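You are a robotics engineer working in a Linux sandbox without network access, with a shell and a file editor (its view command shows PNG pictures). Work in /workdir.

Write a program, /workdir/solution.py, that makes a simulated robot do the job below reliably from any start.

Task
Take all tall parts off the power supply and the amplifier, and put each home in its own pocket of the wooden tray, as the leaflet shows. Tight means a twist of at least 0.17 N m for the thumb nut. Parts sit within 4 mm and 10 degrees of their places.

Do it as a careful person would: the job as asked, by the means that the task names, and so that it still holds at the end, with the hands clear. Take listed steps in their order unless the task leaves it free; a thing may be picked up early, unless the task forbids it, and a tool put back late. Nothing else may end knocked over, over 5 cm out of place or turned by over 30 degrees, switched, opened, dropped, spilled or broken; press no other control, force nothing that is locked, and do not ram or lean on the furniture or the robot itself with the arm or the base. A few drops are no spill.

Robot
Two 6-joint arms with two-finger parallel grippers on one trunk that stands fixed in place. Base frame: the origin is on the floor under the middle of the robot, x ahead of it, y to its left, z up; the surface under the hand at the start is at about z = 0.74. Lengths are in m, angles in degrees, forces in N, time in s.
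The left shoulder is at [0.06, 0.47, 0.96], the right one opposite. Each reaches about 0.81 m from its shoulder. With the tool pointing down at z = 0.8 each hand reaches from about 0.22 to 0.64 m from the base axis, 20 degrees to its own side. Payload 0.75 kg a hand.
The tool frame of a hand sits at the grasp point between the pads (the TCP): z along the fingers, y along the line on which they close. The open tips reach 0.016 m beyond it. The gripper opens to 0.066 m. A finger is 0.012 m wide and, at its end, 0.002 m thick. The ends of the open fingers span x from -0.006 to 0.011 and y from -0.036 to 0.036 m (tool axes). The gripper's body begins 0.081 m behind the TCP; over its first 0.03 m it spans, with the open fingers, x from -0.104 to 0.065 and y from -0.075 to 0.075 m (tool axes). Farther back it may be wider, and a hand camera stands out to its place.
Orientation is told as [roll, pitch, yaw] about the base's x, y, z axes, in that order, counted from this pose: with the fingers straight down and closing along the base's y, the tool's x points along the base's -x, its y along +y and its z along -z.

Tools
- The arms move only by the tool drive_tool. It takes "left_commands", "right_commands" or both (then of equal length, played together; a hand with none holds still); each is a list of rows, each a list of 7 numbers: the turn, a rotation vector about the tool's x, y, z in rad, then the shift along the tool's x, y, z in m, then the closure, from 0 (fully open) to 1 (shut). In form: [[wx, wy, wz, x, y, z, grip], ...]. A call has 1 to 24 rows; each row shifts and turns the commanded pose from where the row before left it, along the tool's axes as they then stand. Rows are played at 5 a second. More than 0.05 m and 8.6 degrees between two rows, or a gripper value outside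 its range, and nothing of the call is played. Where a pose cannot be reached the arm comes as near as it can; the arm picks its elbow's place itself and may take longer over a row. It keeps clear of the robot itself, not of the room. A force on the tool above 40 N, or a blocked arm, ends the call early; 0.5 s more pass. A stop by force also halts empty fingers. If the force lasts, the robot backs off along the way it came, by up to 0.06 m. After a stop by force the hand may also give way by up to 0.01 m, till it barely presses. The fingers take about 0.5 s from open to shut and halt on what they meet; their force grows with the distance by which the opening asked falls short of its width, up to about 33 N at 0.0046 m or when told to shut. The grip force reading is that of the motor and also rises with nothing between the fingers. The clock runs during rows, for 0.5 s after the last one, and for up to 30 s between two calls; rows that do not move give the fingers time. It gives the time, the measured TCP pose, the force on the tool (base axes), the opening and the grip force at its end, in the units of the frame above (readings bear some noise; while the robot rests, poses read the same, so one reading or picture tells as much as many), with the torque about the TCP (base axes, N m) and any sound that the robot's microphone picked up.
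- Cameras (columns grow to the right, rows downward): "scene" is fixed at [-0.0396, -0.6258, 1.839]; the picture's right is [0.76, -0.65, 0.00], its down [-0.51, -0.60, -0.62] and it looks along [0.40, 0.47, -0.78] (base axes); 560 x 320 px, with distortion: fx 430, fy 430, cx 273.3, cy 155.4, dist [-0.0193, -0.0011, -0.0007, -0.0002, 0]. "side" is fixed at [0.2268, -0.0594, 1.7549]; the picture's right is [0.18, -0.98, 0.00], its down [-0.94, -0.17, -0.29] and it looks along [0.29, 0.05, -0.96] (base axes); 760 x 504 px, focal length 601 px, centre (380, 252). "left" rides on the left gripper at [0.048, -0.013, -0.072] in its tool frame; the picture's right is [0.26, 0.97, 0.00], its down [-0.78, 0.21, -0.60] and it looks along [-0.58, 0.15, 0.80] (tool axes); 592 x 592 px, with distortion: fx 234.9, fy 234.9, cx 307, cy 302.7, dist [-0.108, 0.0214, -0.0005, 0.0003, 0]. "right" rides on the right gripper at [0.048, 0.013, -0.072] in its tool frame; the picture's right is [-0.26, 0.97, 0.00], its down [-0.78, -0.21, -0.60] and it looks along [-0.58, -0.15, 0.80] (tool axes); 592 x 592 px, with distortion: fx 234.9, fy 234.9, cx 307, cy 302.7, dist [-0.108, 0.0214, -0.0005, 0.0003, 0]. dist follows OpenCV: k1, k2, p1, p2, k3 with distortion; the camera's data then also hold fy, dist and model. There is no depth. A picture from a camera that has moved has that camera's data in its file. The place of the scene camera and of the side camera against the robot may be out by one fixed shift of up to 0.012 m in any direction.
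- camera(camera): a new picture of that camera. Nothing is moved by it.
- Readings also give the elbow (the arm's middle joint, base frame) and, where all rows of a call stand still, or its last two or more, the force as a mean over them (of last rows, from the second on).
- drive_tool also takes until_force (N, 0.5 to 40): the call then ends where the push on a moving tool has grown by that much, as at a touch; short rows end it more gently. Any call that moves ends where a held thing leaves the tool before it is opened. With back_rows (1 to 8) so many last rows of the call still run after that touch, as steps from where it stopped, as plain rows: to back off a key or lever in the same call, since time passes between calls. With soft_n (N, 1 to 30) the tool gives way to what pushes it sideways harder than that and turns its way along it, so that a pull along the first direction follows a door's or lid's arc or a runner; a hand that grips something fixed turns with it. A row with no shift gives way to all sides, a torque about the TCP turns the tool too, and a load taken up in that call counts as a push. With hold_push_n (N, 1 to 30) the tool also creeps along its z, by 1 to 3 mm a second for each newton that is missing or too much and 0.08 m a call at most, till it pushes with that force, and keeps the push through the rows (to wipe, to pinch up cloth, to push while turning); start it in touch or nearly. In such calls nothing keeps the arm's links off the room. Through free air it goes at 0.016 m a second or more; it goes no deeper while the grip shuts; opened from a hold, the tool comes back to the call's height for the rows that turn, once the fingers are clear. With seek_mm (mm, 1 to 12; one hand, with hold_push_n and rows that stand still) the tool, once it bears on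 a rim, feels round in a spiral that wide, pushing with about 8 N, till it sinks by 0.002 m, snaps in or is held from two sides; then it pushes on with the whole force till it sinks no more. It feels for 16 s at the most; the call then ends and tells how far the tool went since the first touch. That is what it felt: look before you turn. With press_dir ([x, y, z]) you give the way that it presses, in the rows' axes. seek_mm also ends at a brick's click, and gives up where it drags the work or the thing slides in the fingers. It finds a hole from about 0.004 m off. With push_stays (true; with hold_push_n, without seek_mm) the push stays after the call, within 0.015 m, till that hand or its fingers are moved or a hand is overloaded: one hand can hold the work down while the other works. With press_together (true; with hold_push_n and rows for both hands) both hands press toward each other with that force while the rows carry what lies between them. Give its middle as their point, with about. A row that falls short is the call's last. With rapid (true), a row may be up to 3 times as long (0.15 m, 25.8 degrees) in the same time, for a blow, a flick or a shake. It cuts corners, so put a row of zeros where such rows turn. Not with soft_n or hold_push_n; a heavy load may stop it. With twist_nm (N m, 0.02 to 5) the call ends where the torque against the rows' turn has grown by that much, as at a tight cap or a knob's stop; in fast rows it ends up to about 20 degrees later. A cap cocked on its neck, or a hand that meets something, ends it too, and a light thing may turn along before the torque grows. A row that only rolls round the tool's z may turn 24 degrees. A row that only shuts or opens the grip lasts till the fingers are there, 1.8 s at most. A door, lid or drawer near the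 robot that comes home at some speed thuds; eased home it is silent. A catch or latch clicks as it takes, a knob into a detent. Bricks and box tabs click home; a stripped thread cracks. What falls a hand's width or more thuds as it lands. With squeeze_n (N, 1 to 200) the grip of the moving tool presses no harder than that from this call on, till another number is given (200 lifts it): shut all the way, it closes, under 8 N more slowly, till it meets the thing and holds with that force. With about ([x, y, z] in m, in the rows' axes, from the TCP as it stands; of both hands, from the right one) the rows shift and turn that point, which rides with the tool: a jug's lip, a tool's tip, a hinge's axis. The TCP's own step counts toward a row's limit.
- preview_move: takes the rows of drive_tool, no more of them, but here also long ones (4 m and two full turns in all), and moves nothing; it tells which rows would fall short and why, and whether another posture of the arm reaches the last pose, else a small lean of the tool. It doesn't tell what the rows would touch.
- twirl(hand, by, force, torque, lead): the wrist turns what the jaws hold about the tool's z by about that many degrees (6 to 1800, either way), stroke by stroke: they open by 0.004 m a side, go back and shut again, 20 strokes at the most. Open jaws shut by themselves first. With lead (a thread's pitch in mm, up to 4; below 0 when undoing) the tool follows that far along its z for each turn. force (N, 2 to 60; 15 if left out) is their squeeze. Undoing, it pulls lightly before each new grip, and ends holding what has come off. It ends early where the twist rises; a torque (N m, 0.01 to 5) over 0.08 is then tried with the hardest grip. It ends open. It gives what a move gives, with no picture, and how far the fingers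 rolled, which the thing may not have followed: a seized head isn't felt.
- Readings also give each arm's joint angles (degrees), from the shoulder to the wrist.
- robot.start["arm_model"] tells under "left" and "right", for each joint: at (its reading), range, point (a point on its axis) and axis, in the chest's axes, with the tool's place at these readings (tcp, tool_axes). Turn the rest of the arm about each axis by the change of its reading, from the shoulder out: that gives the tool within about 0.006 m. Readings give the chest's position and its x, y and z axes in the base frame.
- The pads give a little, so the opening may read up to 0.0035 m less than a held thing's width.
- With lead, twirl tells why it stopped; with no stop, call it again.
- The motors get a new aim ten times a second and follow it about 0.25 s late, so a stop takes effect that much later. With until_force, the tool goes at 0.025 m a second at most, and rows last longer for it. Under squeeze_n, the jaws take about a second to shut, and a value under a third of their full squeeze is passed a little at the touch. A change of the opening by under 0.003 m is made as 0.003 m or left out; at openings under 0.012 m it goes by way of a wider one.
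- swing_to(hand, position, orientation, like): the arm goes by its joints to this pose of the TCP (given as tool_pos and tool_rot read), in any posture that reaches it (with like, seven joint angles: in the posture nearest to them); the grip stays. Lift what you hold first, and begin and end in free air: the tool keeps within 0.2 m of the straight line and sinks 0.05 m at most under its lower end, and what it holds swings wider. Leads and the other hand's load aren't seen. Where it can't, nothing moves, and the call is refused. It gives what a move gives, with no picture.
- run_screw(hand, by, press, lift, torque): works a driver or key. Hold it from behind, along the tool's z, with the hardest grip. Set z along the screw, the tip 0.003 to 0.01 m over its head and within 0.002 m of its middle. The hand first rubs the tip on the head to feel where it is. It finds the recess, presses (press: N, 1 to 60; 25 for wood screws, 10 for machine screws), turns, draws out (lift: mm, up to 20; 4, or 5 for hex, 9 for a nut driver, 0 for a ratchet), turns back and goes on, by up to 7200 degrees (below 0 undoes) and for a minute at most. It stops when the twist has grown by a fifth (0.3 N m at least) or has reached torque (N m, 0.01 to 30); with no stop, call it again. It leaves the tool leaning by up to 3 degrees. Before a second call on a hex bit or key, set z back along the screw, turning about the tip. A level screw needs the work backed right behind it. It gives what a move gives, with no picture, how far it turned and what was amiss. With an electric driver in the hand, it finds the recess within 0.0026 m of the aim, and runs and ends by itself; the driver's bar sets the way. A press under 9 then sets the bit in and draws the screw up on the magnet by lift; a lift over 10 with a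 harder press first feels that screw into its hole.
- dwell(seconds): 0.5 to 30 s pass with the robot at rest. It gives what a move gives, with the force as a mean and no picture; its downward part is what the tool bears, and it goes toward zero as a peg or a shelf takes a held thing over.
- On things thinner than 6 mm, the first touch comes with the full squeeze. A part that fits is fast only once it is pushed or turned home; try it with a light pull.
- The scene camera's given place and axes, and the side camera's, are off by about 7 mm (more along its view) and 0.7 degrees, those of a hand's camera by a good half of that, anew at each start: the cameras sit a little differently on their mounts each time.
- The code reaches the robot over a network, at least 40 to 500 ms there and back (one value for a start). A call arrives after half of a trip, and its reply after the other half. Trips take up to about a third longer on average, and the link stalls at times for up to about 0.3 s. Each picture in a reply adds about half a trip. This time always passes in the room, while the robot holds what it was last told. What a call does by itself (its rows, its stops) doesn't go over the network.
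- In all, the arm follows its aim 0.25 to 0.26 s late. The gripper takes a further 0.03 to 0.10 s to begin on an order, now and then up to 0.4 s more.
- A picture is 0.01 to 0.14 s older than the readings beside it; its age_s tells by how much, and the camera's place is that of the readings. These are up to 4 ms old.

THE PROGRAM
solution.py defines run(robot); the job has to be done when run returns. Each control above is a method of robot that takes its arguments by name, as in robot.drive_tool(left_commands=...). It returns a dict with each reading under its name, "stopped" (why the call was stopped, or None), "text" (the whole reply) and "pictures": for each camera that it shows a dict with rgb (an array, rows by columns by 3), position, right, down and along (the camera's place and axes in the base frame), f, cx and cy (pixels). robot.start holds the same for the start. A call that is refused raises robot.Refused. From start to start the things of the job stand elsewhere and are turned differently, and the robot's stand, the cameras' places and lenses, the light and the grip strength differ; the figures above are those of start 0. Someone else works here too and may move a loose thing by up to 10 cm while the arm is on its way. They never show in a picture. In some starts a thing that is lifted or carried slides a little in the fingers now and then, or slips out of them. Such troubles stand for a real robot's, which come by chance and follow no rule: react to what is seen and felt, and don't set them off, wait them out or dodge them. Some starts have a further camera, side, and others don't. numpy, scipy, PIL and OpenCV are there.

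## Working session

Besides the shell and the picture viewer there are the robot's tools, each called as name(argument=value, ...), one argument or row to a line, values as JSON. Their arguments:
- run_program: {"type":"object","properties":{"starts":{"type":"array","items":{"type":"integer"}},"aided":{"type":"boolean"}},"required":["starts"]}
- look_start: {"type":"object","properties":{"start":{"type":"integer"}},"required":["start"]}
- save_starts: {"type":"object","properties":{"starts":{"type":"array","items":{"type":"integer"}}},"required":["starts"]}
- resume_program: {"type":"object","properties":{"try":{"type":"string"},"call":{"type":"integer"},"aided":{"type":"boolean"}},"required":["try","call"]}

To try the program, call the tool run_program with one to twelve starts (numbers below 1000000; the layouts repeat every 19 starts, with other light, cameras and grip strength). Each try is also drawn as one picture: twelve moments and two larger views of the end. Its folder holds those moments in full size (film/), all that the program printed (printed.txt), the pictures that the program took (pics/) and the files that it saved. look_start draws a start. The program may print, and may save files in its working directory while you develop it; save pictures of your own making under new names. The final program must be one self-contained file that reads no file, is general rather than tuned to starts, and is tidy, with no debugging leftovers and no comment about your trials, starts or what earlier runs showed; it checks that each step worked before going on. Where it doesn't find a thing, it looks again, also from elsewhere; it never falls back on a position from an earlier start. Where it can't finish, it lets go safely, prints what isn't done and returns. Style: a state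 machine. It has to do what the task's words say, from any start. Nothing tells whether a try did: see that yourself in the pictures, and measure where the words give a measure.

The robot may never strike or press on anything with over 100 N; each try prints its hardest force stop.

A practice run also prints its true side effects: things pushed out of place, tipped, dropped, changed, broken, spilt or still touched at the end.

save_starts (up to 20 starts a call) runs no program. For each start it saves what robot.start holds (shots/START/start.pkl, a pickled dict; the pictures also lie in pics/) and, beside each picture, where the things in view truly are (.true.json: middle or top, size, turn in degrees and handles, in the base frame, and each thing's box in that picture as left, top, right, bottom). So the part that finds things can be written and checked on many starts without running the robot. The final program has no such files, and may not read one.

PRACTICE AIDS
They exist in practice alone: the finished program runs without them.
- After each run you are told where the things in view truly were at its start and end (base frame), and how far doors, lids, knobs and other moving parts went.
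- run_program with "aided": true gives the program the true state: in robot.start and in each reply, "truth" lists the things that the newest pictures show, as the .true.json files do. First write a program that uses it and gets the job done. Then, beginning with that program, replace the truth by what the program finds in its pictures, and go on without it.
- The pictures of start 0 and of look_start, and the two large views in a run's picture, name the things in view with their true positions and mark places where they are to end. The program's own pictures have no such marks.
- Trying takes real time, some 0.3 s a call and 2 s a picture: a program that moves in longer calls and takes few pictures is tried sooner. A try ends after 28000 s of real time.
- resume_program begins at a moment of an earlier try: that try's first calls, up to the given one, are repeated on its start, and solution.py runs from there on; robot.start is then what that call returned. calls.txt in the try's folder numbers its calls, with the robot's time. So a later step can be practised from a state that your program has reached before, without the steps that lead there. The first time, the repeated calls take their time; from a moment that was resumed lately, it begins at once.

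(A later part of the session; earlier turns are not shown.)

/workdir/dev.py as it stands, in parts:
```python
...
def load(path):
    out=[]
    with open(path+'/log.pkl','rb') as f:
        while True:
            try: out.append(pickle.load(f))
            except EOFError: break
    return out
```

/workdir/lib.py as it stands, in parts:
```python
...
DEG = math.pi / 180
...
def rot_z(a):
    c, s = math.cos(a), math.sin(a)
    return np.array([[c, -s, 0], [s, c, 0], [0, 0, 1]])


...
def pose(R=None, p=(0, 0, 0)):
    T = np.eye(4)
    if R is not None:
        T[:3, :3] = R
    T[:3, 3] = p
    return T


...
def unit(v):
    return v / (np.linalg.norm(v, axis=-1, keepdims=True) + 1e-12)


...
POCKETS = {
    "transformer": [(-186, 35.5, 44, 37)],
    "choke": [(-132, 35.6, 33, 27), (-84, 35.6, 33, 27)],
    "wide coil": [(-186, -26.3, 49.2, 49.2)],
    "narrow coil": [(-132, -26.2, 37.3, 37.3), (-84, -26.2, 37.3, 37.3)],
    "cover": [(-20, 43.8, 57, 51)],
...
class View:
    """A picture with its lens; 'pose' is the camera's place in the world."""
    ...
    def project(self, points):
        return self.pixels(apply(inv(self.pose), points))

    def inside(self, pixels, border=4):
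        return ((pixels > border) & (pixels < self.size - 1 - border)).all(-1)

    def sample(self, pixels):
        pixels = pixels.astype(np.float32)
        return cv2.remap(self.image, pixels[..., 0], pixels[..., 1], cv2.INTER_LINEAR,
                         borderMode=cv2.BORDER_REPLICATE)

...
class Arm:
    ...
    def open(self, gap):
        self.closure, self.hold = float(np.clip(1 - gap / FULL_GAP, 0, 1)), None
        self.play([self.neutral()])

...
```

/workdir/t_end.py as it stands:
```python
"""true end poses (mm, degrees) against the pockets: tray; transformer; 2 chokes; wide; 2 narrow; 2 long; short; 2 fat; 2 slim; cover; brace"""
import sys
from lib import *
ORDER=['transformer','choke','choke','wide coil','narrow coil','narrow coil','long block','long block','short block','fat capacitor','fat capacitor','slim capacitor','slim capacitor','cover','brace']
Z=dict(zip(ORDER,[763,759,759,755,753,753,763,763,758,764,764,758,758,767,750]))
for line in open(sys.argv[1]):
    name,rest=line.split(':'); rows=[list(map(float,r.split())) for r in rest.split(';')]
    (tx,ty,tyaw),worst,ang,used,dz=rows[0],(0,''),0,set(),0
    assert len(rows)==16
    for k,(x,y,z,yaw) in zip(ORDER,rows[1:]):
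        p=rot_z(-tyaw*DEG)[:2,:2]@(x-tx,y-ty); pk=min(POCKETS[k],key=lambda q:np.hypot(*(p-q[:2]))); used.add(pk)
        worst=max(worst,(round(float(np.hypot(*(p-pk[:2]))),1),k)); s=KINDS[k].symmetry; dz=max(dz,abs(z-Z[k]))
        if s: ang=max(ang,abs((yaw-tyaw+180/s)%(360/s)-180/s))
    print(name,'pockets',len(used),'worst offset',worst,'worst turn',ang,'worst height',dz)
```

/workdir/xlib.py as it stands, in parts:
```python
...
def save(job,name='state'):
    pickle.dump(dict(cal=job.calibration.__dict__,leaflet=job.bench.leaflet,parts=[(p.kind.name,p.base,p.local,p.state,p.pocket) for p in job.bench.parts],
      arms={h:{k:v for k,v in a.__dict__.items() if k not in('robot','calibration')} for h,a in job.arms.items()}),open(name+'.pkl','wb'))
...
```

View /workdir/v/sheet.png

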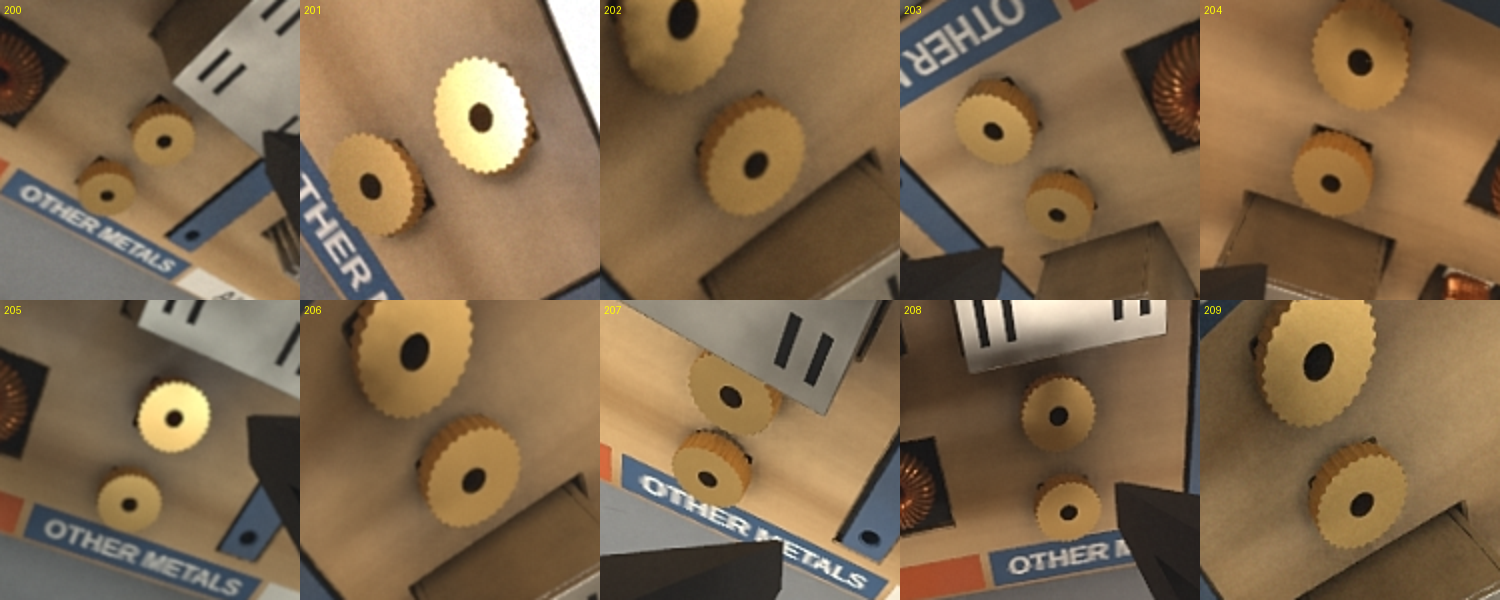

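run_program(
  starts=[210,211,212,213,214,215,216,217,218],
)

```text
start 210: the program ran to its end; ended at 1635 s after 767 calls; force stops 0; side effects: none; picture: runs/024_start210/film.png
truly, at the start (base frame, m): pocket tray middle [0.484, -0.019, 0.746], turned -85.0 degrees; main transformer middle [0.51, 0.383, 0.764], turned -90.0 degrees; little choke middle [0.578, 0.3, 0.76], turned -90.0 degrees; little choke middle [0.442, 0.3, 0.76], turned -90.0 degrees; wide ring coil middle [0.51, 0.3, 0.755], turned -90.0 degrees; narrow ring coil middle [0.442, -0.291, 0.753], turned -90.0 degrees; narrow ring coil middle [0.442, -0.399, 0.753], turned -90.0 degrees; long cooling block middle [0.566, -0.291, 0.764], turned -90.0 degrees; long cooling block middle [0.566, -0.399, 0.764], turned -90.0 degrees; short cooling block middle [0.465, -0.345, 0.759], turned -90.0 degrees; fat capacitor middle [0.58, -0.345, 0.765], turned -90.0 degrees; fat capacitor middle [0.526, -0.345, 0.765], turned -90.0 degrees; slim capacitor middle [0.499, -0.291, 0.759], turned -90.0 degrees; slim capacitor middle [0.499, -0.399, 0.759], turned -90.0 degrees; shield cover middle [0.573, 0.506, 0.761], turned 76.0 degrees; steel brace middle [0.51, 0.383, 0.793], turned -90.0 degrees
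truly, at the end (base frame, m): pocket tray middle [0.484, -0.015, 0.746], turned -85.0 degrees; main transformer middle [0.504, 0.174, 0.763], turned -85.0 degrees; little choke middle [0.509, 0.119, 0.759], turned -86.0 degrees; little choke middle [0.514, 0.072, 0.759], turned -86.0 degrees; wide ring coil middle [0.445, 0.167, 0.755], turned -114.0 degrees; narrow ring coil middle [0.451, 0.067, 0.753], turned -99.0 degrees; narrow ring coil middle [0.447, 0.113, 0.753], turned -54.0 degrees; long cooling block middle [0.498, -0.095, 0.763], turned -86.0 degrees; long cooling block middle [0.502, -0.132, 0.763], turned -85.0 degrees; short cooling block middle [0.457, -0.174, 0.758], turned -85.0 degrees; fat capacitor middle [0.54, -0.169, 0.764], turned -70.0 degrees; fat capacitor middle [0.5, -0.173, 0.764], turned -71.0 degrees; slim capacitor middle [0.528, -0.208, 0.758], turned -70.0 degrees; slim capacitor middle [0.485, -0.211, 0.758], turned -70.0 degrees; shield cover middle [0.527, 0.007, 0.767], turned 95.0 degrees; steel brace middle [0.494, -0.053, 0.75], turned 95.0 degrees
All parts are in their pockets.

start 211: the program ran to its end; ended at 1507 s after 736 calls; force stops 0; side effects: none; picture: runs/024_start211/film.png
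truly, at the start (base frame, m): pocket tray middle [0.482, -0.041, 0.746], turned -87.0 degrees; main transformer middle [0.51, 0.333, 0.764], turned -90.0 degrees; little choke middle [0.578, 0.25, 0.76], turned -90.0 degrees; little choke middle [0.442, 0.25, 0.76], turned -90.0 degrees; wide ring coil middle [0.51, 0.25, 0.755], turned -90.0 degrees; narrow ring coil middle [0.442, -0.341, 0.753], turned -90.0 degrees; narrow ring coil middle [0.442, -0.449, 0.753], turned -90.0 degrees; long cooling block middle [0.566, -0.341, 0.764], turned -90.0 degrees; long cooling block middle [0.566, -0.449, 0.764], turned -90.0 degrees; short cooling block middle [0.465, -0.395, 0.759], turned -90.0 degrees; fat capacitor middle [0.58, -0.395, 0.765], turned -90.0 degrees; fat capacitor middle [0.526, -0.395, 0.765], turned -90.0 degrees; slim capacitor middle [0.499, -0.341, 0.759], turned -90.0 degrees; slim capacitor middle [0.499, -0.449, 0.759], turned -90.0 degrees; shield cover middle [0.748, 0.243, 0.761], turned -34.0 degrees; steel brace middle [0.51, 0.333, 0.793], turned -90.0 degrees
truly, at the end (base frame, m): pocket tray middle [0.481, -0.042, 0.746], turned -86.0 degrees; main transformer middle [0.506, 0.146, 0.763], turned -86.0 degrees; little choke middle [0.508, 0.092, 0.759], turned -86.0 degrees; little choke middle [0.513, 0.044, 0.759], turned -86.0 degrees; wide ring coil middle [0.445, 0.142, 0.755], turned -102.0 degrees; narrow ring coil middle [0.45, 0.041, 0.753], turned -98.0 degrees; narrow ring coil middle [0.447, 0.088, 0.753], turned 64.0 degrees; long cooling block middle [0.496, -0.122, 0.763], turned -86.0 degrees; long cooling block middle [0.496, -0.161, 0.763], turned -86.0 degrees; short cooling block middle [0.452, -0.201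, 0.758], turned -86.0 degrees; fat capacitor middle [0.536, -0.197, 0.764], turned -69.0 degrees; fat capacitor middle [0.495, -0.199, 0.764], turned -71.0 degrees; slim capacitor middle [0.479, -0.239, 0.758], turned -71.0 degrees; slim capacitor middle [0.523, -0.237, 0.758], turned -56.0 degrees; shield cover middle [0.525, -0.021, 0.767], turned -86.0 degrees; steel brace middle [0.493, -0.079, 0.75], turned 94.0 degrees
All parts are in their pockets.

start 212: the program ran to its end; ended at 1560 s after 786 calls; force stops 0; side effects: none; picture: runs/024_start212/film.png
truly, at the start (base frame, m): pocket tray middle [0.479, -0.017, 0.746], turned -84.0 degrees; main transformer middle [0.51, 0.383, 0.764], turned -90.0 degrees; little choke middle [0.578, 0.3, 0.76], turned -90.0 degrees; little choke middle [0.442, 0.3, 0.76], turned -90.0 degrees; wide ring coil middle [0.51, 0.3, 0.755], turned -90.0 degrees; narrow ring coil middle [0.442, -0.291, 0.753], turned -90.0 degrees; narrow ring coil middle [0.442, -0.399, 0.753], turned -90.0 degrees; long cooling block middle [0.566, -0.291, 0.764], turned -90.0 degrees; long cooling block middle [0.566, -0.399, 0.764], turned -90.0 degrees; short cooling block middle [0.465, -0.345, 0.759], turned -90.0 degrees; fat capacitor middle [0.58, -0.345, 0.765], turned -90.0 degrees; fat capacitor middle [0.526, -0.345, 0.765], turned -90.0 degrees; slim capacitor middle [0.499, -0.291, 0.759], turned -90.0 degrees; slim capacitor middle [0.499, -0.399, 0.759], turned -90.0 degrees; shield cover middle [0.733, 0.351, 0.761], turned -71.0 degrees; steel brace middle [0.51, 0.383, 0.793], turned -90.0 degrees
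truly, at the end (base frame, m): pocket tray middle [0.476, -0.013, 0.746], turned -84.0 degrees; main transformer middle [0.493, 0.175, 0.763], turned -84.0 degrees; little choke middle [0.497, 0.123, 0.759], turned -84.0 degrees; little choke middle [0.502, 0.076, 0.759], turned -84.0 degrees; wide ring coil middle [0.432, 0.168, 0.755], turned -113.0 degrees; narrow ring coil middle [0.442, 0.068, 0.753], turned -97.0 degrees; narrow ring coil middle [0.435, 0.116, 0.753], turned 22.0 degrees; long cooling block middle [0.493, -0.091, 0.763], turned -84.0 degrees; long cooling block middle [0.495, -0.13, 0.763], turned -84.0 degrees; short cooling block middle [0.453, -0.175, 0.758], turned -84.0 degrees; fat capacitor middle [0.535, -0.166, 0.764], turned -69.0 degrees; fat capacitor middle [0.495, -0.17, 0.764], turned -69.0 degrees; slim capacitor middle [0.526, -0.205, 0.758], turned -69.0 degrees; slim capacitor middle [0.482, -0.21, 0.758], turned -70.0 degrees; shield cover middle [0.519, 0.011, 0.767], turned -84.0 degrees; steel brace middle [0.489, -0.051, 0.75], turned 96.0 degrees
carry: stopped in row 7 (left hand): the held thing left the tool; the commanded pose is now the measured one
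All parts are in their pockets.

start 213: the program ran to its end; ended at 1500 s after 779 calls; force stops 0; side effects: none; picture: runs/024_start213/film.png
truly, at the start (base frame, m): pocket tray middle [0.528, -0.003, 0.746], turned -87.0 degrees; main transformer middle [0.51, 0.383, 0.764], turned -90.0 degrees; little choke middle [0.578, 0.3, 0.76], turned -90.0 degrees; little choke middle [0.442, 0.3, 0.76], turned -90.0 degrees; wide ring coil middle [0.51, 0.3, 0.755], turned -90.0 degrees; narrow ring coil middle [0.442, -0.291, 0.753], turned -90.0 degrees; narrow ring coil middle [0.442, -0.399, 0.753], turned -90.0 degrees; long cooling block middle [0.566, -0.291, 0.764], turned -90.0 degrees; long cooling block middle [0.566, -0.399, 0.764], turned -90.0 degrees; short cooling block middle [0.465, -0.345, 0.759], turned -90.0 degrees; fat capacitor middle [0.58, -0.345, 0.765], turned -90.0 degrees; fat capacitor middle [0.526, -0.345, 0.765], turned -90.0 degrees; slim capacitor middle [0.499, -0.291, 0.759], turned -90.0 degrees; slim capacitor middle [0.499, -0.399, 0.759], turned -90.0 degrees; shield cover middle [0.387, 0.255, 0.766], turned 86.0 degrees; steel brace middle [0.51, 0.383, 0.793], turned -90.0 degrees
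truly, at the end (base frame, m): pocket tray middle [0.528, -0.002, 0.746], turned -87.0 degrees; main transformer middle [0.557, 0.184, 0.763], turned -88.0 degrees; little choke middle [0.56, 0.131, 0.759], turned -86.0 degrees; little choke middle [0.562, 0.083, 0.759], turned -88.0 degrees; wide ring coil middle [0.496, 0.182, 0.755], turned -101.0 degrees; narrow ring coil middle [0.496, 0.131, 0.753], turned -114.0 degrees; narrow ring coil middle [0.499, 0.08, 0.753], turned -89.0 degrees; long cooling block middle [0.54, -0.08, 0.763], turned -87.0 degrees; long cooling block middle [0.542, -0.118, 0.763], turned -87.0 degrees; short cooling block middle [0.494, -0.161, 0.758], turned -88.0 degrees; fat capacitor middle [0.578, -0.158, 0.764], turned -72.0 degrees; fat capacitor middle [0.54, -0.158, 0.764], turned -73.0 degrees; slim capacitor middle [0.566, -0.198, 0.758], turned -72.0 degrees; slim capacitor middle [0.523, -0.197, 0.758], turned -70.0 degrees; shield cover middle [0.573, 0.021, 0.767], turned -87.0 degrees; steel brace middle [0.537, -0.04, 0.75], turned 93.0 degrees
All parts are in their pockets.

start 214: the program ran to its end; ended at 2041 s after 1020 calls; force stops 0; side effects: none; picture: runs/024_start214/film.png
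truly, at the start (base frame, m): pocket tray middle [0.484, -0.018, 0.746], turned 94.0 degrees; main transformer middle [0.51, 0.383, 0.764], turned -90.0 degrees; little choke middle [0.578, 0.3, 0.76], turned -90.0 degrees; little choke middle [0.442, 0.3, 0.76], turned -90.0 degrees; wide ring coil middle [0.51, 0.3, 0.755], turned -90.0 degrees; narrow ring coil middle [0.442, -0.291, 0.753], turned -90.0 degrees; narrow ring coil middle [0.442, -0.399, 0.753], turned -90.0 degrees; long cooling block middle [0.566, -0.291, 0.764], turned -90.0 degrees; long cooling block middle [0.566, -0.399, 0.764], turned -90.0 degrees; short cooling block middle [0.465, -0.345, 0.759], turned -90.0 degrees; fat capacitor middle [0.58, -0.345, 0.765], turned -90.0 degrees; fat capacitor middle [0.526, -0.345, 0.765], turned -90.0 degrees; slim capacitor middle [0.499, -0.291, 0.759], turned -90.0 degrees; slim capacitor middle [0.499, -0.399, 0.759], turned -90.0 degrees; shield cover middle [0.633, 0.405, 0.766], turned -99.0 degrees; steel brace middle [0.51, 0.383, 0.793], turned -90.0 degrees
truly, at the end (base frame, m): pocket tray middle [0.481, -0.024, 0.746], turned 92.0 degrees; main transformer middle [0.453, -0.21, 0.763], turned 91.0 degrees; little choke middle [0.451, -0.155, 0.759], turned 92.0 degrees; little choke middle [0.448, -0.11, 0.759], turned 92.0 degrees; wide ring coil middle [0.514, -0.209, 0.755], turned -148.0 degrees; narrow ring coil middle [0.511, -0.107, 0.753], turned -73.0 degrees; narrow ring coil middle [0.512, -0.156, 0.753], turned -74.0 degrees; long cooling block middle [0.472, 0.057, 0.763], turned -88.0 degrees; long cooling block middle [0.469, 0.094, 0.763], turned -89.0 degrees; short cooling block middle [0.517, 0.134, 0.758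], turned -88.0 degrees; fat capacitor middle [0.474, 0.133, 0.764], turned -88.0 degrees; fat capacitor middle [0.434, 0.131, 0.764], turned -73.0 degrees; slim capacitor middle [0.446, 0.17, 0.758], turned -43.0 degrees; slim capacitor middle [0.49, 0.172, 0.758], turned -44.0 degrees; shield cover middle [0.439, -0.045, 0.767], turned -88.0 degrees; steel brace middle [0.471, 0.015, 0.75], turned -88.0 degrees
All parts are in their pockets.

start 215: the program ran to its end; ended at 1685 s after 822 calls; force stops 0; side effects: none; picture: runs/024_start215/film.png
truly, at the start (base frame, m): pocket tray middle [0.551, 0.021, 0.746], turned -89.0 degrees; main transformer middle [0.51, 0.383, 0.764], turned -90.0 degrees; little choke middle [0.578, 0.3, 0.76], turned -90.0 degrees; little choke middle [0.442, 0.3, 0.76], turned -90.0 degrees; wide ring coil middle [0.51, 0.3, 0.755], turned -90.0 degrees; narrow ring coil middle [0.442, -0.291, 0.753], turned -90.0 degrees; narrow ring coil middle [0.442, -0.399, 0.753], turned -90.0 degrees; long cooling block middle [0.566, -0.291, 0.764], turned -90.0 degrees; long cooling block middle [0.566, -0.399, 0.764], turned -90.0 degrees; short cooling block middle [0.465, -0.345, 0.759], turned -90.0 degrees; fat capacitor middle [0.58, -0.345, 0.765], turned -90.0 degrees; fat capacitor middle [0.526, -0.345, 0.765], turned -90.0 degrees; slim capacitor middle [0.499, -0.291, 0.759], turned -90.0 degrees; slim capacitor middle [0.499, -0.399, 0.759], turned -90.0 degrees; shield cover middle [0.492, 0.465, 0.761], turned 28.0 degrees; steel brace middle [0.51, 0.383, 0.793], turned -90.0 degrees
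truly, at the end (base frame, m): pocket tray middle [0.549, 0.023, 0.746], turned -89.0 degrees; main transformer middle [0.582, 0.21, 0.763], turned -90.0 degrees; little choke middle [0.584, 0.155, 0.759], turned -89.0 degrees; little choke middle [0.585, 0.109, 0.759], turned -89.0 degrees; wide ring coil middle [0.521, 0.21, 0.755], turned -103.0 degrees; narrow ring coil middle [0.521, 0.107, 0.753], turned -58.0 degrees; narrow ring coil middle [0.522, 0.156, 0.753], turned -29.0 degrees; long cooling block middle [0.557, -0.056, 0.763], turned -89.0 degrees; long cooling block middle [0.558, -0.094, 0.763], turned -89.0 degrees; short cooling block middle [0.51, -0.135, 0.758], turned -89.0 degrees; fat capacitor middle [0.594, -0.135, 0.764], turned -74.0 degrees; fat capacitor middle [0.553, -0.136, 0.764], turned -74.0 degrees; slim capacitor middle [0.58, -0.174, 0.758], turned -74.0 degrees; slim capacitor middle [0.538, -0.173, 0.758], turned -74.0 degrees; shield cover middle [0.593, 0.043, 0.767], turned 91.0 degrees; steel brace middle [0.557, -0.016, 0.75], turned 90.0 degrees
All parts are in their pockets.

start 216: the program ran to its end; ended at 1912 s after 921 calls; force stops 0; side effects: none; picture: runs/024_start216/film.png
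truly, at the start (base frame, m): pocket tray middle [0.505, -0.012, 0.746], turned -90.0 degrees; main transformer middle [0.51, 0.383, 0.764], turned -90.0 degrees; little choke middle [0.578, 0.3, 0.76], turned -90.0 degrees; little choke middle [0.442, 0.3, 0.76], turned -90.0 degrees; wide ring coil middle [0.51, 0.3, 0.755], turned -90.0 degrees; narrow ring coil middle [0.442, -0.291, 0.753], turned -90.0 degrees; narrow ring coil middle [0.442, -0.399, 0.753], turned -90.0 degrees; long cooling block middle [0.566, -0.291, 0.764], turned -90.0 degrees; long cooling block middle [0.566, -0.399, 0.764], turned -90.0 degrees; short cooling block middle [0.465, -0.345, 0.759], turned -90.0 degrees; fat capacitor middle [0.58, -0.345, 0.765], turned -90.0 degrees; fat capacitor middle [0.526, -0.345, 0.765], turned -90.0 degrees; slim capacitor middle [0.499, -0.291, 0.759], turned -90.0 degrees; slim capacitor middle [0.499, -0.399, 0.759], turned -90.0 degrees; shield cover middle [0.628, 0.381, 0.767], turned -45.0 degrees; steel brace middle [0.51, 0.383, 0.793], turned -90.0 degrees
truly, at the end (base frame, m): pocket tray middle [0.507, -0.015, 0.746], turned -90.0 degrees; main transformer middle [0.543, 0.172, 0.763], turned -90.0 degrees; little choke middle [0.544, 0.117, 0.759], turned -90.0 degrees; little choke middle [0.545, 0.069, 0.759], turned -90.0 degrees; wide ring coil middle [0.482, 0.173, 0.755], turned -105.0 degrees; narrow ring coil middle [0.482, 0.071, 0.753], turned 34.0 degrees; narrow ring coil middle [0.483, 0.117, 0.753], turned -31.0 degrees; long cooling block middle [0.515, -0.133, 0.763], turned -90.0 degrees; long cooling block middle [0.517, -0.093, 0.763], turned -90.0 degrees; short cooling block middle [0.466, -0.173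, 0.758], turned -90.0 degrees; fat capacitor middle [0.552, -0.172, 0.764], turned -75.0 degrees; fat capacitor middle [0.509, -0.173, 0.764], turned -75.0 degrees; slim capacitor middle [0.536, -0.21, 0.758], turned -74.0 degrees; slim capacitor middle [0.495, -0.21, 0.758], turned -74.0 degrees; shield cover middle [0.553, 0.005, 0.767], turned -90.0 degrees; steel brace middle [0.516, -0.053, 0.75], turned 90.0 degrees
grip: the fingers didn't close on the brace
carry: stopped in row 14 (right hand): the held thing left the tool; the commanded pose is now the measured one
carry: stopped in row 6 (right hand): the held thing left the tool; the commanded pose is now the measured one
All parts are in their pockets.

start 217: the program ran to its end; ended at 1871 s after 863 calls; force stops 0; side effects: none; picture: runs/024_start217/film.png
truly, at the start (base frame, m): pocket tray middle [0.508, -0.016, 0.746], turned -91.0 degrees; main transformer middle [0.51, 0.383, 0.764], turned -90.0 degrees; little choke middle [0.578, 0.3, 0.76], turned -90.0 degrees; little choke middle [0.442, 0.3, 0.76], turned -90.0 degrees; wide ring coil middle [0.51, 0.3, 0.755], turned -90.0 degrees; narrow ring coil middle [0.442, -0.291, 0.753], turned -90.0 degrees; narrow ring coil middle [0.442, -0.399, 0.753], turned -90.0 degrees; long cooling block middle [0.566, -0.291, 0.764], turned -90.0 degrees; long cooling block middle [0.566, -0.399, 0.764], turned -90.0 degrees; short cooling block middle [0.465, -0.345, 0.759], turned -90.0 degrees; fat capacitor middle [0.58, -0.345, 0.765], turned -90.0 degrees; fat capacitor middle [0.526, -0.345, 0.765], turned -90.0 degrees; slim capacitor middle [0.499, -0.291, 0.759], turned -90.0 degrees; slim capacitor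 middle [0.499, -0.399, 0.759], turned -90.0 degrees; shield cover middle [0.444, 0.446, 0.767], turned -158.0 degrees; steel brace middle [0.51, 0.383, 0.793], turned -90.0 degrees
truly, at the end (base frame, m): pocket tray middle [0.506, -0.013, 0.746], turned -91.0 degrees; main transformer middle [0.543, 0.173, 0.763], turned -91.0 degrees; little choke middle [0.544, 0.118, 0.759], turned -91.0 degrees; little choke middle [0.542, 0.071, 0.759], turned -91.0 degrees; wide ring coil middle [0.483, 0.174, 0.755], turned -166.0 degrees; narrow ring coil middle [0.483, 0.071, 0.753], turned 45.0 degrees; narrow ring coil middle [0.483, 0.12, 0.753], turned -27.0 degrees; long cooling block middle [0.512, -0.092, 0.763], turned -91.0 degrees; long cooling block middle [0.512, -0.131, 0.763], turned -91.0 degrees; short cooling block middle [0.464, -0.169, 0.758], turned -91.0 degrees; fat capacitor middle [0.547, -0.172, 0.764], turned -106.0 degrees; fat capacitor middle [0.507, -0.171, 0.764], turned -76.0 degrees; slim capacitor middle [0.488, -0.209, 0.758], turned -76.0 degrees; slim capacitor middle [0.534, -0.209, 0.758], turned -76.0 degrees; shield cover middle [0.551, 0.006, 0.767], turned 89.0 degrees; steel brace middle [0.515, -0.052, 0.75], turned 89.0 degrees
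All parts are in their pockets.

start 218: the program ran to its end; ended at 1998 s after 963 calls; force stops 0; side effects: none; picture: runs/024_start218/film.png
truly, at the start (base frame, m): pocket tray middle [0.502, -0.038, 0.746], turned 82.0 degrees; main transformer middle [0.51, 0.333, 0.764], turned -90.0 degrees; little choke middle [0.578, 0.25, 0.76], turned -90.0 degrees; little choke middle [0.442, 0.25, 0.76], turned -90.0 degrees; wide ring coil middle [0.51, 0.25, 0.755], turned -90.0 degrees; narrow ring coil middle [0.442, -0.341, 0.753], turned -90.0 degrees; narrow ring coil middle [0.442, -0.449, 0.753], turned -90.0 degrees; long cooling block middle [0.566, -0.341, 0.764], turned -90.0 degrees; long cooling block middle [0.566, -0.449, 0.764], turned -90.0 degrees; short cooling block middle [0.465, -0.395, 0.759], turned -90.0 degrees; fat capacitor middle [0.58, -0.395, 0.765], turned -90.0 degrees; fat capacitor middle [0.526, -0.395, 0.765], turned -90.0 degrees; slim capacitor middle [0.499, -0.341, 0.759], turned -90.0 degrees; slim capacitor middle [0.499, -0.449, 0.759], turned -90.0 degrees; shield cover middle [0.477, 0.458, 0.761], turned 109.0 degrees; steel brace middle [0.51, 0.333, 0.793], turned -90.0 degrees
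truly, at the end (base frame, m): pocket tray middle [0.503, -0.037, 0.746], turned 82.0 degrees; main transformer middle [0.442, -0.215, 0.763], turned 82.0 degrees; little choke middle [0.451, -0.162, 0.759], turned 82.0 degrees; little choke middle [0.455, -0.115, 0.759], turned 82.0 degrees; wide ring coil middle [0.506, -0.223, 0.755], turned -158.0 degrees; narrow ring coil middle [0.518, -0.123, 0.753], turned -144.0 degrees; narrow ring coil middle [0.511, -0.171, 0.753], turned -53.0 degrees; long cooling block middle [0.506, 0.043, 0.763], turned 82.0 degrees; long cooling block middle [0.51, 0.081, 0.763], turned 82.0 degrees; short cooling block middle [0.565, 0.113, 0.758], turned 82.0 degrees; fat capacitor middle [0.521, 0.12, 0.764], turned -23.0 degrees; fat capacitor middle [0.48, 0.126, 0.764], turned -22.0 degrees; slim capacitor middle [0.499, 0.162, 0.758], turned -23.0 degrees; slim capacitor middle [0.542, 0.157, 0.758], turned -8.0 degrees; shield cover middle [0.457, -0.052, 0.767], turned 82.0 degrees; steel brace middle [0.5, 0.003, 0.75], turned 82.0 degrees
All parts are in their pockets.
```

```bash
cd /workdir; ls v | head -80 | tr '\n' ' '
```

```text
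a.png b.png drift.png e0.txt e1.txt exact_016_start40.pkl exact_016_start42.pkl exact_016_start43.pkl exact_016_start46.pkl exact_020_start106.pkl exact_020_start107.pkl exact_020_start108.pkl exact_020_start110.pkl exact_020_start111.pkl exact_020_start113.pkl grid0.png grid1.png grid2.png grid3.png grid4.png lag.png long.png mc0.txt mc1.txt replay_020_start108.pkl replay_020_start110.pkl rv.png rv81.png rv86.png sheet.png side0.png 
```

```bash
cd /workdir; cat > end024.txt <<'EOF'
210:484 -15 -85;504 174 763 -85;509 119 759 -86;514 72 759 -86;445 167 755 -114;451 67 753 -99;447 113 753 -54;498 -95 763 -86;502 -132 763 -85;457 -174 758 -85;540 -169 764 -70;500 -173 764 -71;528 -208 758 -70;485 -211 758 -70;527 7 767 95;494 -53 750 95
211:481 -42 -86;506 146 763 -86;508 92 759 -86;513 44 759 -86;445 142 755 -102;450 41 753 -98;447 88 753 64;496 -122 763 -86;496 -161 763 -86;452 -201 758 -86;536 -197 764 -69;495 -199 764 -71;479 -239 758 -71;523 -237 758 -56;525 -21 767 -86;493 -79 750 94
212:476 -13 -84;493 175 763 -84;497 123 759 -84;502 76 759 -84;432 168 755 -113;442 68 753 -97;435 116 753 22;493 -91 763 -84;495 -130 763 -84;453 -175 758 -84;535 -166 764 -69;495 -170 764 -69;526 -205 758 -69;482 -210 758 -70;519 11 767 -84;489 -51 750 96
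213:528 -2 -87;557 184 763 -88;560 131 759 -86;562 83 759 -88;496 182 755 -101;496 131 753 -114;499 80 753 -89;540 -80 763 -87;542 -118 763 -87;494 -161 758 -88;578 -158 764 -72;540 -158 764 -73;566 -198 758 -72;523 -197 758 -70;573 21 767 -87;537 -40 750 93
214:481 -24 92;453 -210 763 91;451 -155 759 92;448 -110 759 92;514 -209 755 -148;511 -107 753 -73;512 -156 753 -74;472 57 763 -88;469 94 763 -89;517 134 758 -88;474 133 764 -88;434 131 764 -73;446 170 758 -43;490 172 758 -44;439 -45 767 -88;471 15 750 -88
215:549 23 -89;582 210 763 -90;584 155 759 -89;585 109 759 -89;521 210 755 -103;521 107 753 -58;522 156 753 -29;557 -56 763 -89;558 -94 763 -89;510 -135 758 -89;594 -135 764 -74;553 -136 764 -74;580 -174 758 -74;538 -173 758 -74;593 43 767 91;557 -16 750 90
216:507 -15 -90;543 172 763 -90;544 117 759 -90;545 69 759 -90;482 173 755 -105;482 71 753 34;483 117 753 -31;515 -133 763 -90;517 -93 763 -90;466 -173 758 -90;552 -172 764 -75;509 -173 764 -75;536 -210 758 -74;495 -210 758 -74;553 5 767 -90;516 -53 750 90
217:506 -13 -91;543 173 763 -91;544 118 759 -91;542 71 759 -91;483 174 755 -166;483 71 753 45;483 120 753 -27;512 -92 763 -91;512 -131 763 -91;464 -169 758 -91;547 -172 764 -106;507 -171 764 -76;488 -209 758 -76;534 -209 758 -76;551 6 767 89;515 -52 750 89
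218:503 -37 82;442 -215 763 82;451 -162 759 82;455 -115 759 82;506 -223 755 -158;518 -123 753 -144;511 -171 753 -53;506 43 763 82;510 81 763 82;565 113 758 82;521 120 764 -23;480 126 764 -22;499 162 758 -23;542 157 758 -8;457 -52 767 82;500 3 750 82
EOF
python3 t_end.py end024.txt; python3 t_sheet.py 024 end024.txt; ls runs/003_start0/pics | head -40 | tr '\n' ' '
```

```text
210 pockets 15 worst offset (3.6, 'wide coil') worst turn 1.0 worst height 0
211 pockets 15 worst offset (3.2, 'wide coil') worst turn 0 worst height 0
212 pockets 15 worst offset (2.0, 'wide coil') worst turn 0 worst height 0
213 pockets 15 worst offset (4.0, 'wide coil') worst turn 1.0 worst height 0
214 pockets 15 worst offset (2.8, 'fat capacitor') worst turn 1.0 worst height 0
215 pockets 15 worst offset (2.9, 'slim capacitor') worst turn 1.0 worst height 0
216 pockets 15 worst offset (2.8, 'long block') worst turn 0 worst height 0
217 pockets 15 worst offset (1.9, 'transformer') worst turn 0 worst height 0
218 pockets 15 worst offset (3.4, 'wide coil') worst turn 0 worst height 0
000_left.json 000_left.png 000_right.json 000_right.png 000_scene.json 000_scene.png 000_side.json 000_side.png 003_right.json 003_right.png 007_left.json 007_left.png 011_left.json 011_left.png 014_left.json 014_left.png 018_left.json 018_left.png 022_left.json 022_left.png 026_left.json 026_left.png 030_right.json 030_right.png 033_right.json 033_right.png 037_right.json 037_right.png 040_right.json 040_right.png 044_right.json 044_right.png 048_left.json 048_left.png 051_left.json 051_left.png 055_left.json 055_left.png 059_left.json 059_left.png 
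```

View /workdir/v/sheet.png

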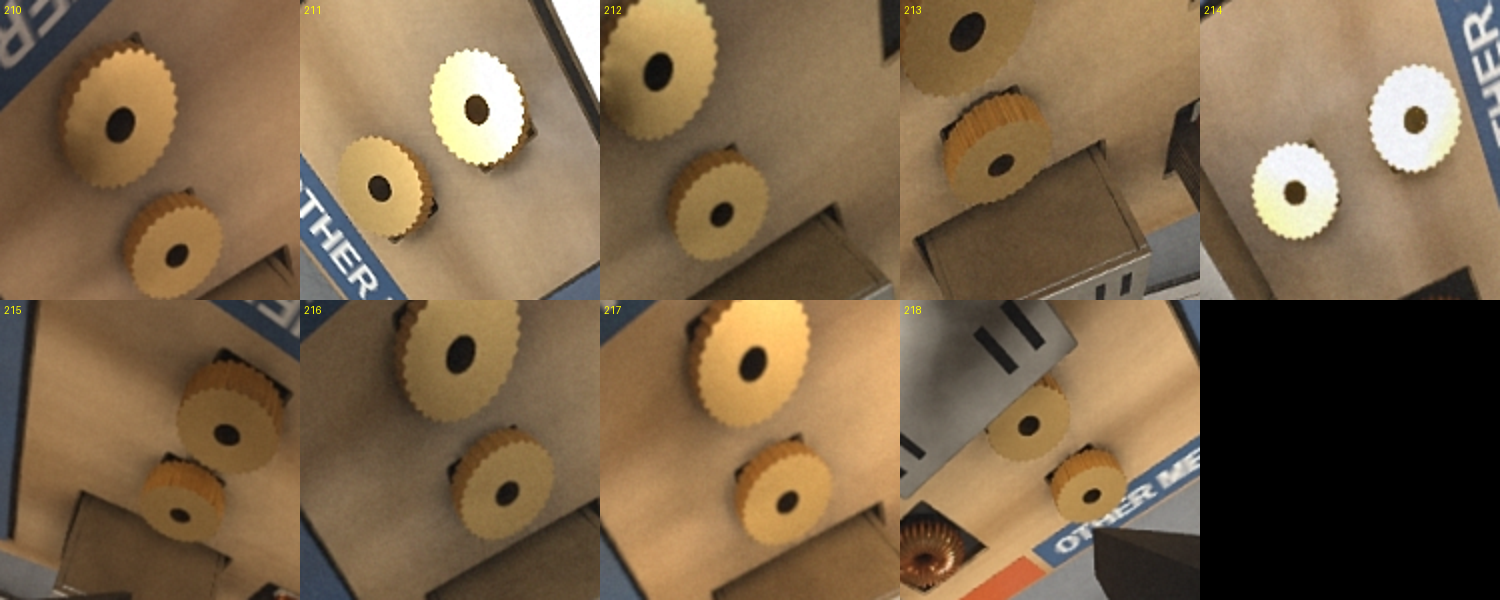

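```bash
cd /workdir; cat > t_end2.py <<'EOF'
"""as t_end, but the tray's pose is refined within its rounding by the tight-fitting parts"""
import sys,collections
from lib import *
ORDER=['transformer','choke','choke','wide coil','narrow coil','narrow coil','long block','long block','short block','fat capacitor','fat capacitor','slim capacitor','slim capacitor','cover','brace']
S=collections.defaultdict(list)
for f in sys.argv[1:]:
  for line in open(f):
    name,rest=line.split(':'); rows=[list(map(float,r.split())) for r in rest.split(';')]; tx,ty,tyaw=rows[0]
    def offs(dx,dy,da):
        out=[]
        for k,(x,y,z,yaw) in zip(ORDER,rows[1:]):
            p=rot_z(-(tyaw+da)*DEG)[:2,:2]@(x-tx-dx,y-ty-dy); pk=min(POCKETS[k],key=lambda q:np.hypot(*(p-q[:2]))); out.append(p-pk[:2])
        return np.array(out)
    tight=np.array(['coil' not in k for k in ORDER]); g=np.linspace(-.5,.5,11)
    b=min(itertools.product(g[::5],g[::5],g),key=lambda d:(offs(*d)[tight]**2).sum()); o=offs(*b)
    for k,v in zip(ORDER,o): S[k].append(v)
    r=np.hypot(*o.T); print(name,'da %.1f'%b[2],'wide',o[3].round(1),'worst %.1f'%r.max(),ORDER[r.argmax()])
for k,v in S.items(): v=np.array(v); print(k,'mean',v.mean(0).round(1),'sd',v.std(0).round(1),'max',np.abs(v).max(0).round(1),'r max %.1f'%np.hypot(*v.T).max())
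EOF
python3 t_end2.py end023.txt end024.txt; python3 - <<'EOF'
import json,glob
f=sorted(glob.glob('/workdir/shots/0/pics/*.true.json'))[0]; d=json.load(open(f)); th=d['things'] if isinstance(d,dict) and 'things' in d else d
for t in th: print({k:v for k,v in t.items() if k in('name','size','centre','middle','yaw')})
EOF
```

```text
200 da -0.5 wide [ 1.8 -1. ] worst 2.2 brace
201 da -0.1 wide [ 0.5 -1. ] worst 2.0 fat capacitor
202 da -0.2 wide [-0.2  0.3] worst 1.4 narrow coil
203 da 0.2 wide [2.2 1. ] worst 2.4 wide coil
204 da -0.1 wide [0.5 2. ] worst 2.3 narrow coil
205 da 0.2 wide [-0.3  1.4] worst 1.9 brace
206 da -0.5 wide [ 0.6 -0.1] worst 2.2 short block
207 da 0.2 wide [ 0.9 -2.6] worst 2.7 wide coil
208 da -0.5 wide [-0.6  1.1] worst 2.2 cover
209 da -0.3 wide [-2.  -1.4] worst 2.5 fat capacitor
210 da -0.5 wide [1.5 1.7] worst 2.3 wide coil
211 da -0.5 wide [0.1 1.1] worst 1.9 cover
212 da -0.1 wide [1.4 1.1] worst 1.9 choke
213 da -0.5 wide [1.3 1.8] worst 2.2 slim capacitor
214 da -0.3 wide [ 0.1 -0.7] worst 2.3 choke
215 da -0.5 wide [-1.2 -0.1] worst 2.0 choke
216 da -0.1 wide [-1.5  0.5] worst 2.2 long block
217 da 0.2 wide [-0.7  0.7] worst 2.1 narrow coil
218 da 0.2 wide [ 1.7 -2.5] worst 3.0 wide coil
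transformer mean [0.2 0. ] sd [1.  0.9] max [1.9 1.6] r max 2.2
choke mean [0.2 0.1] sd [0.9 1. ] max [2.  1.8] r max 2.3
wide coil mean [0.3 0.2] sd [1.2 1.3] max [2.2 2.6] r max 3.0
narrow coil mean [-0.2 -0. ] sd [0.9 1. ] max [1.9 2. ] r max 2.3
long block mean [-0.2 -0.2] sd [0.8 0.9] max [1.7 1.8] r max 2.2
short block mean [-0.5 -0. ] sd [0.9 0.9] max [2.  1.6] r max 2.2
fat capacitor mean [-0.2  0.1] sd [0.8 1. ] max [1.7 2.2] r max 2.5
slim capacitor mean [ 0.1 -0.1] sd [0.8 0.9] max [1.9 1.8] r max 2.2
cover mean [0.3 0.4] sd [0.9 0.9] max [1.7 1.7] r max 2.2
brace mean [-0.2  0. ] sd [0.6 1. ] max [1.4 2.2] r max 2.2
{'name': 'pocket tray', 'centre': [0.513, -0.007, 0.746], 'size': [0.44, 0.16, 0.012], 'yaw': -88.0}
{'name': 'main transformer', 'centre': [0.51, 0.383, 0.764], 'size': [0.041, 0.034, 0.034], 'yaw': -90.0}
{'name': 'little choke', 'centre': [0.578, 0.3, 0.76], 'size': [0.03, 0.024, 0.027], 'yaw': -90.0}
{'name': 'little choke', 'centre': [0.442, 0.3, 0.76], 'size': [0.03, 0.024, 0.027], 'yaw': -90.0}
{'name': 'wide ring coil', 'centre': [0.51, 0.3, 0.755], 'size': [0.046, 0.043, 0.018], 'yaw': -90.0}
{'name': 'narrow ring coil', 'centre': [0.442, -0.291, 0.753], 'size': [0.034, 0.032, 0.014], 'yaw': -90.0}
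{'name': 'narrow ring coil', 'centre': [0.442, -0.399, 0.753], 'size': [0.034, 0.032, 0.014], 'yaw': -90.0}
{'name': 'long cooling block', 'centre': [0.566, -0.291, 0.764], 'size': [0.018, 0.056, 0.034], 'yaw': -90.0}
{'name': 'long cooling block', 'centre': [0.566, -0.399, 0.764], 'size': [0.018, 0.056, 0.034], 'yaw': -90.0}
{'name': 'short cooling block', 'centre': [0.465, -0.345, 0.759], 'size': [0.016, 0.02, 0.024], 'yaw': -90.0}
{'name': 'fat capacitor', 'centre': [0.58, -0.345, 0.765], 'size': [0.022, 0.022, 0.036], 'yaw': -90.0}
{'name': 'fat capacitor', 'centre': [0.526, -0.345, 0.765], 'size': [0.022, 0.022, 0.036], 'yaw': -90.0}
{'name': 'slim capacitor', 'centre': [0.499, -0.291, 0.759], 'size': [0.013, 0.013, 0.025], 'yaw': -90.0}
{'name': 'slim capacitor', 'centre': [0.499, -0.399, 0.759], 'size': [0.013, 0.013, 0.025], 'yaw': -90.0}
{'name': 'shield cover', 'centre': [0.673, 0.28, 0.761], 'size': [0.054, 0.048, 0.043], 'yaw': 110.0}
{'name': 'steel brace', 'centre': [0.51, 0.383, 0.793], 'size': [0.018, 0.12, 0.008], 'yaw': -90.0}
```

```bash
cd /workdir; cat > t.py <<'EOF'
import glob,json,os
from lib import *
from PIL import Image
def load(f):
    d=json.load(open(f)); d['rgb']=np.array(Image.open(f[:-4]+'png').convert('RGB')); d.setdefault('f',d.get('fx')); return View(d)
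def closest(run,p,n,first):
    fs=sorted(glob.glob(f'runs/{run}/pics/*_left.json')+glob.glob(f'runs/{run}/pics/*_right.json'),key=lambda f:int(os.path.basename(f).split('_')[0]))
    out=[]
    for f in (fs[-12:] if not first else fs[:14]):
        v=load(f); px=v.project(p); r=v.pose[:3,3]-p
        if v.inside(px,70) and px[1]<330: out.append((np.linalg.norm(r)/max(.1,unit(r)[2]),v,px))
    tiles=[]
    for _,v,px in sorted(out,key=lambda e:e[0])[:n]:
        x,y=np.clip(px,100,492).astype(int); tiles.append(np.array(Image.fromarray(v.rgb[y-100:y+100,x-100:x+100]).resize((480,480),Image.BICUBIC)))
    return tiles
t=closest('024_start212',np.array([.437,.14,.755]),1,0)+closest('024_start215',np.array([.521,.18,.755]),1,0)+closest('024_start212',np.array([.51,-.19,.76]),1,0)
Image.fromarray(np.hstack(t)).save('v/a.png')
EOF
python3 t.py; ls v | grep -i leaf; python3 - <<'EOF'
import glob,json,numpy as np
best=[]
for f in glob.glob('/workdir/runs/003_start0/pics/*.json'):
    d=json.load(open(f))
    if 'position' in d: 
        r=np.array([.77,0,.87])-d['position']; best.append((np.linalg.norm(r)/max(.01,r@d['along']/np.linalg.norm(r))**4,f))
print(sorted(best)[:4])
EOF
```

```text
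[(np.float64(0.24722835024903284), '/workdir/runs/003_start0/pics/018_left.json'), (np.float64(0.28151739191122144), '/workdir/runs/003_start0/pics/033_right.json'), (np.float64(0.30575195629863283), '/workdir/runs/003_start0/pics/022_left.json'), (np.float64(0.42951914432744287), '/workdir/runs/003_start0/pics/014_left.json')]
```

View /workdir/v/a.png

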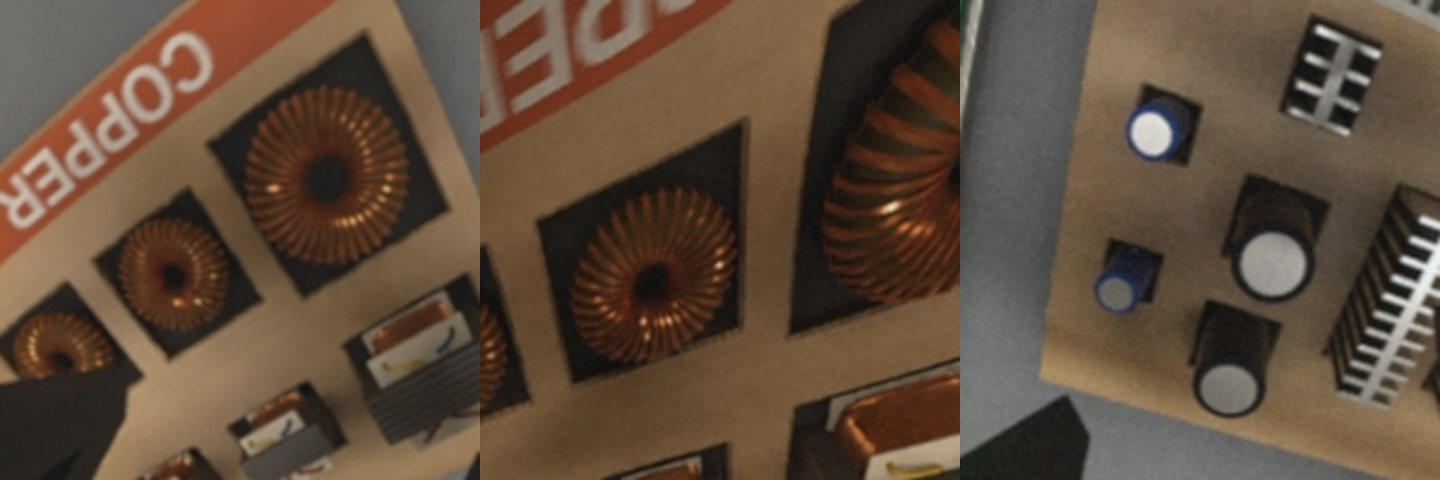

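```bash
cd /workdir; cat > t.py <<'EOF'
import json
from lib import *
from PIL import Image
out=[]
for f in ('018_left','033_right'):
    f='runs/003_start0/pics/'+f
    d=json.load(open(f+'.json')); d['rgb']=np.array(Image.open(f+'.png').convert('RGB')); v=View(d)
    u,w=np.meshgrid(np.linspace(.26,-.26,1000),np.linspace(1.1,-.1,690))
    P=np.stack([.69+.1485*w,u,.746+.26*w],-1); out.append(v.sample(v.project(P)).astype(np.uint8))
Image.fromarray(np.vstack(out)).save('v/a.png')
EOF
python3 t.py
```

```text
(no output)
```

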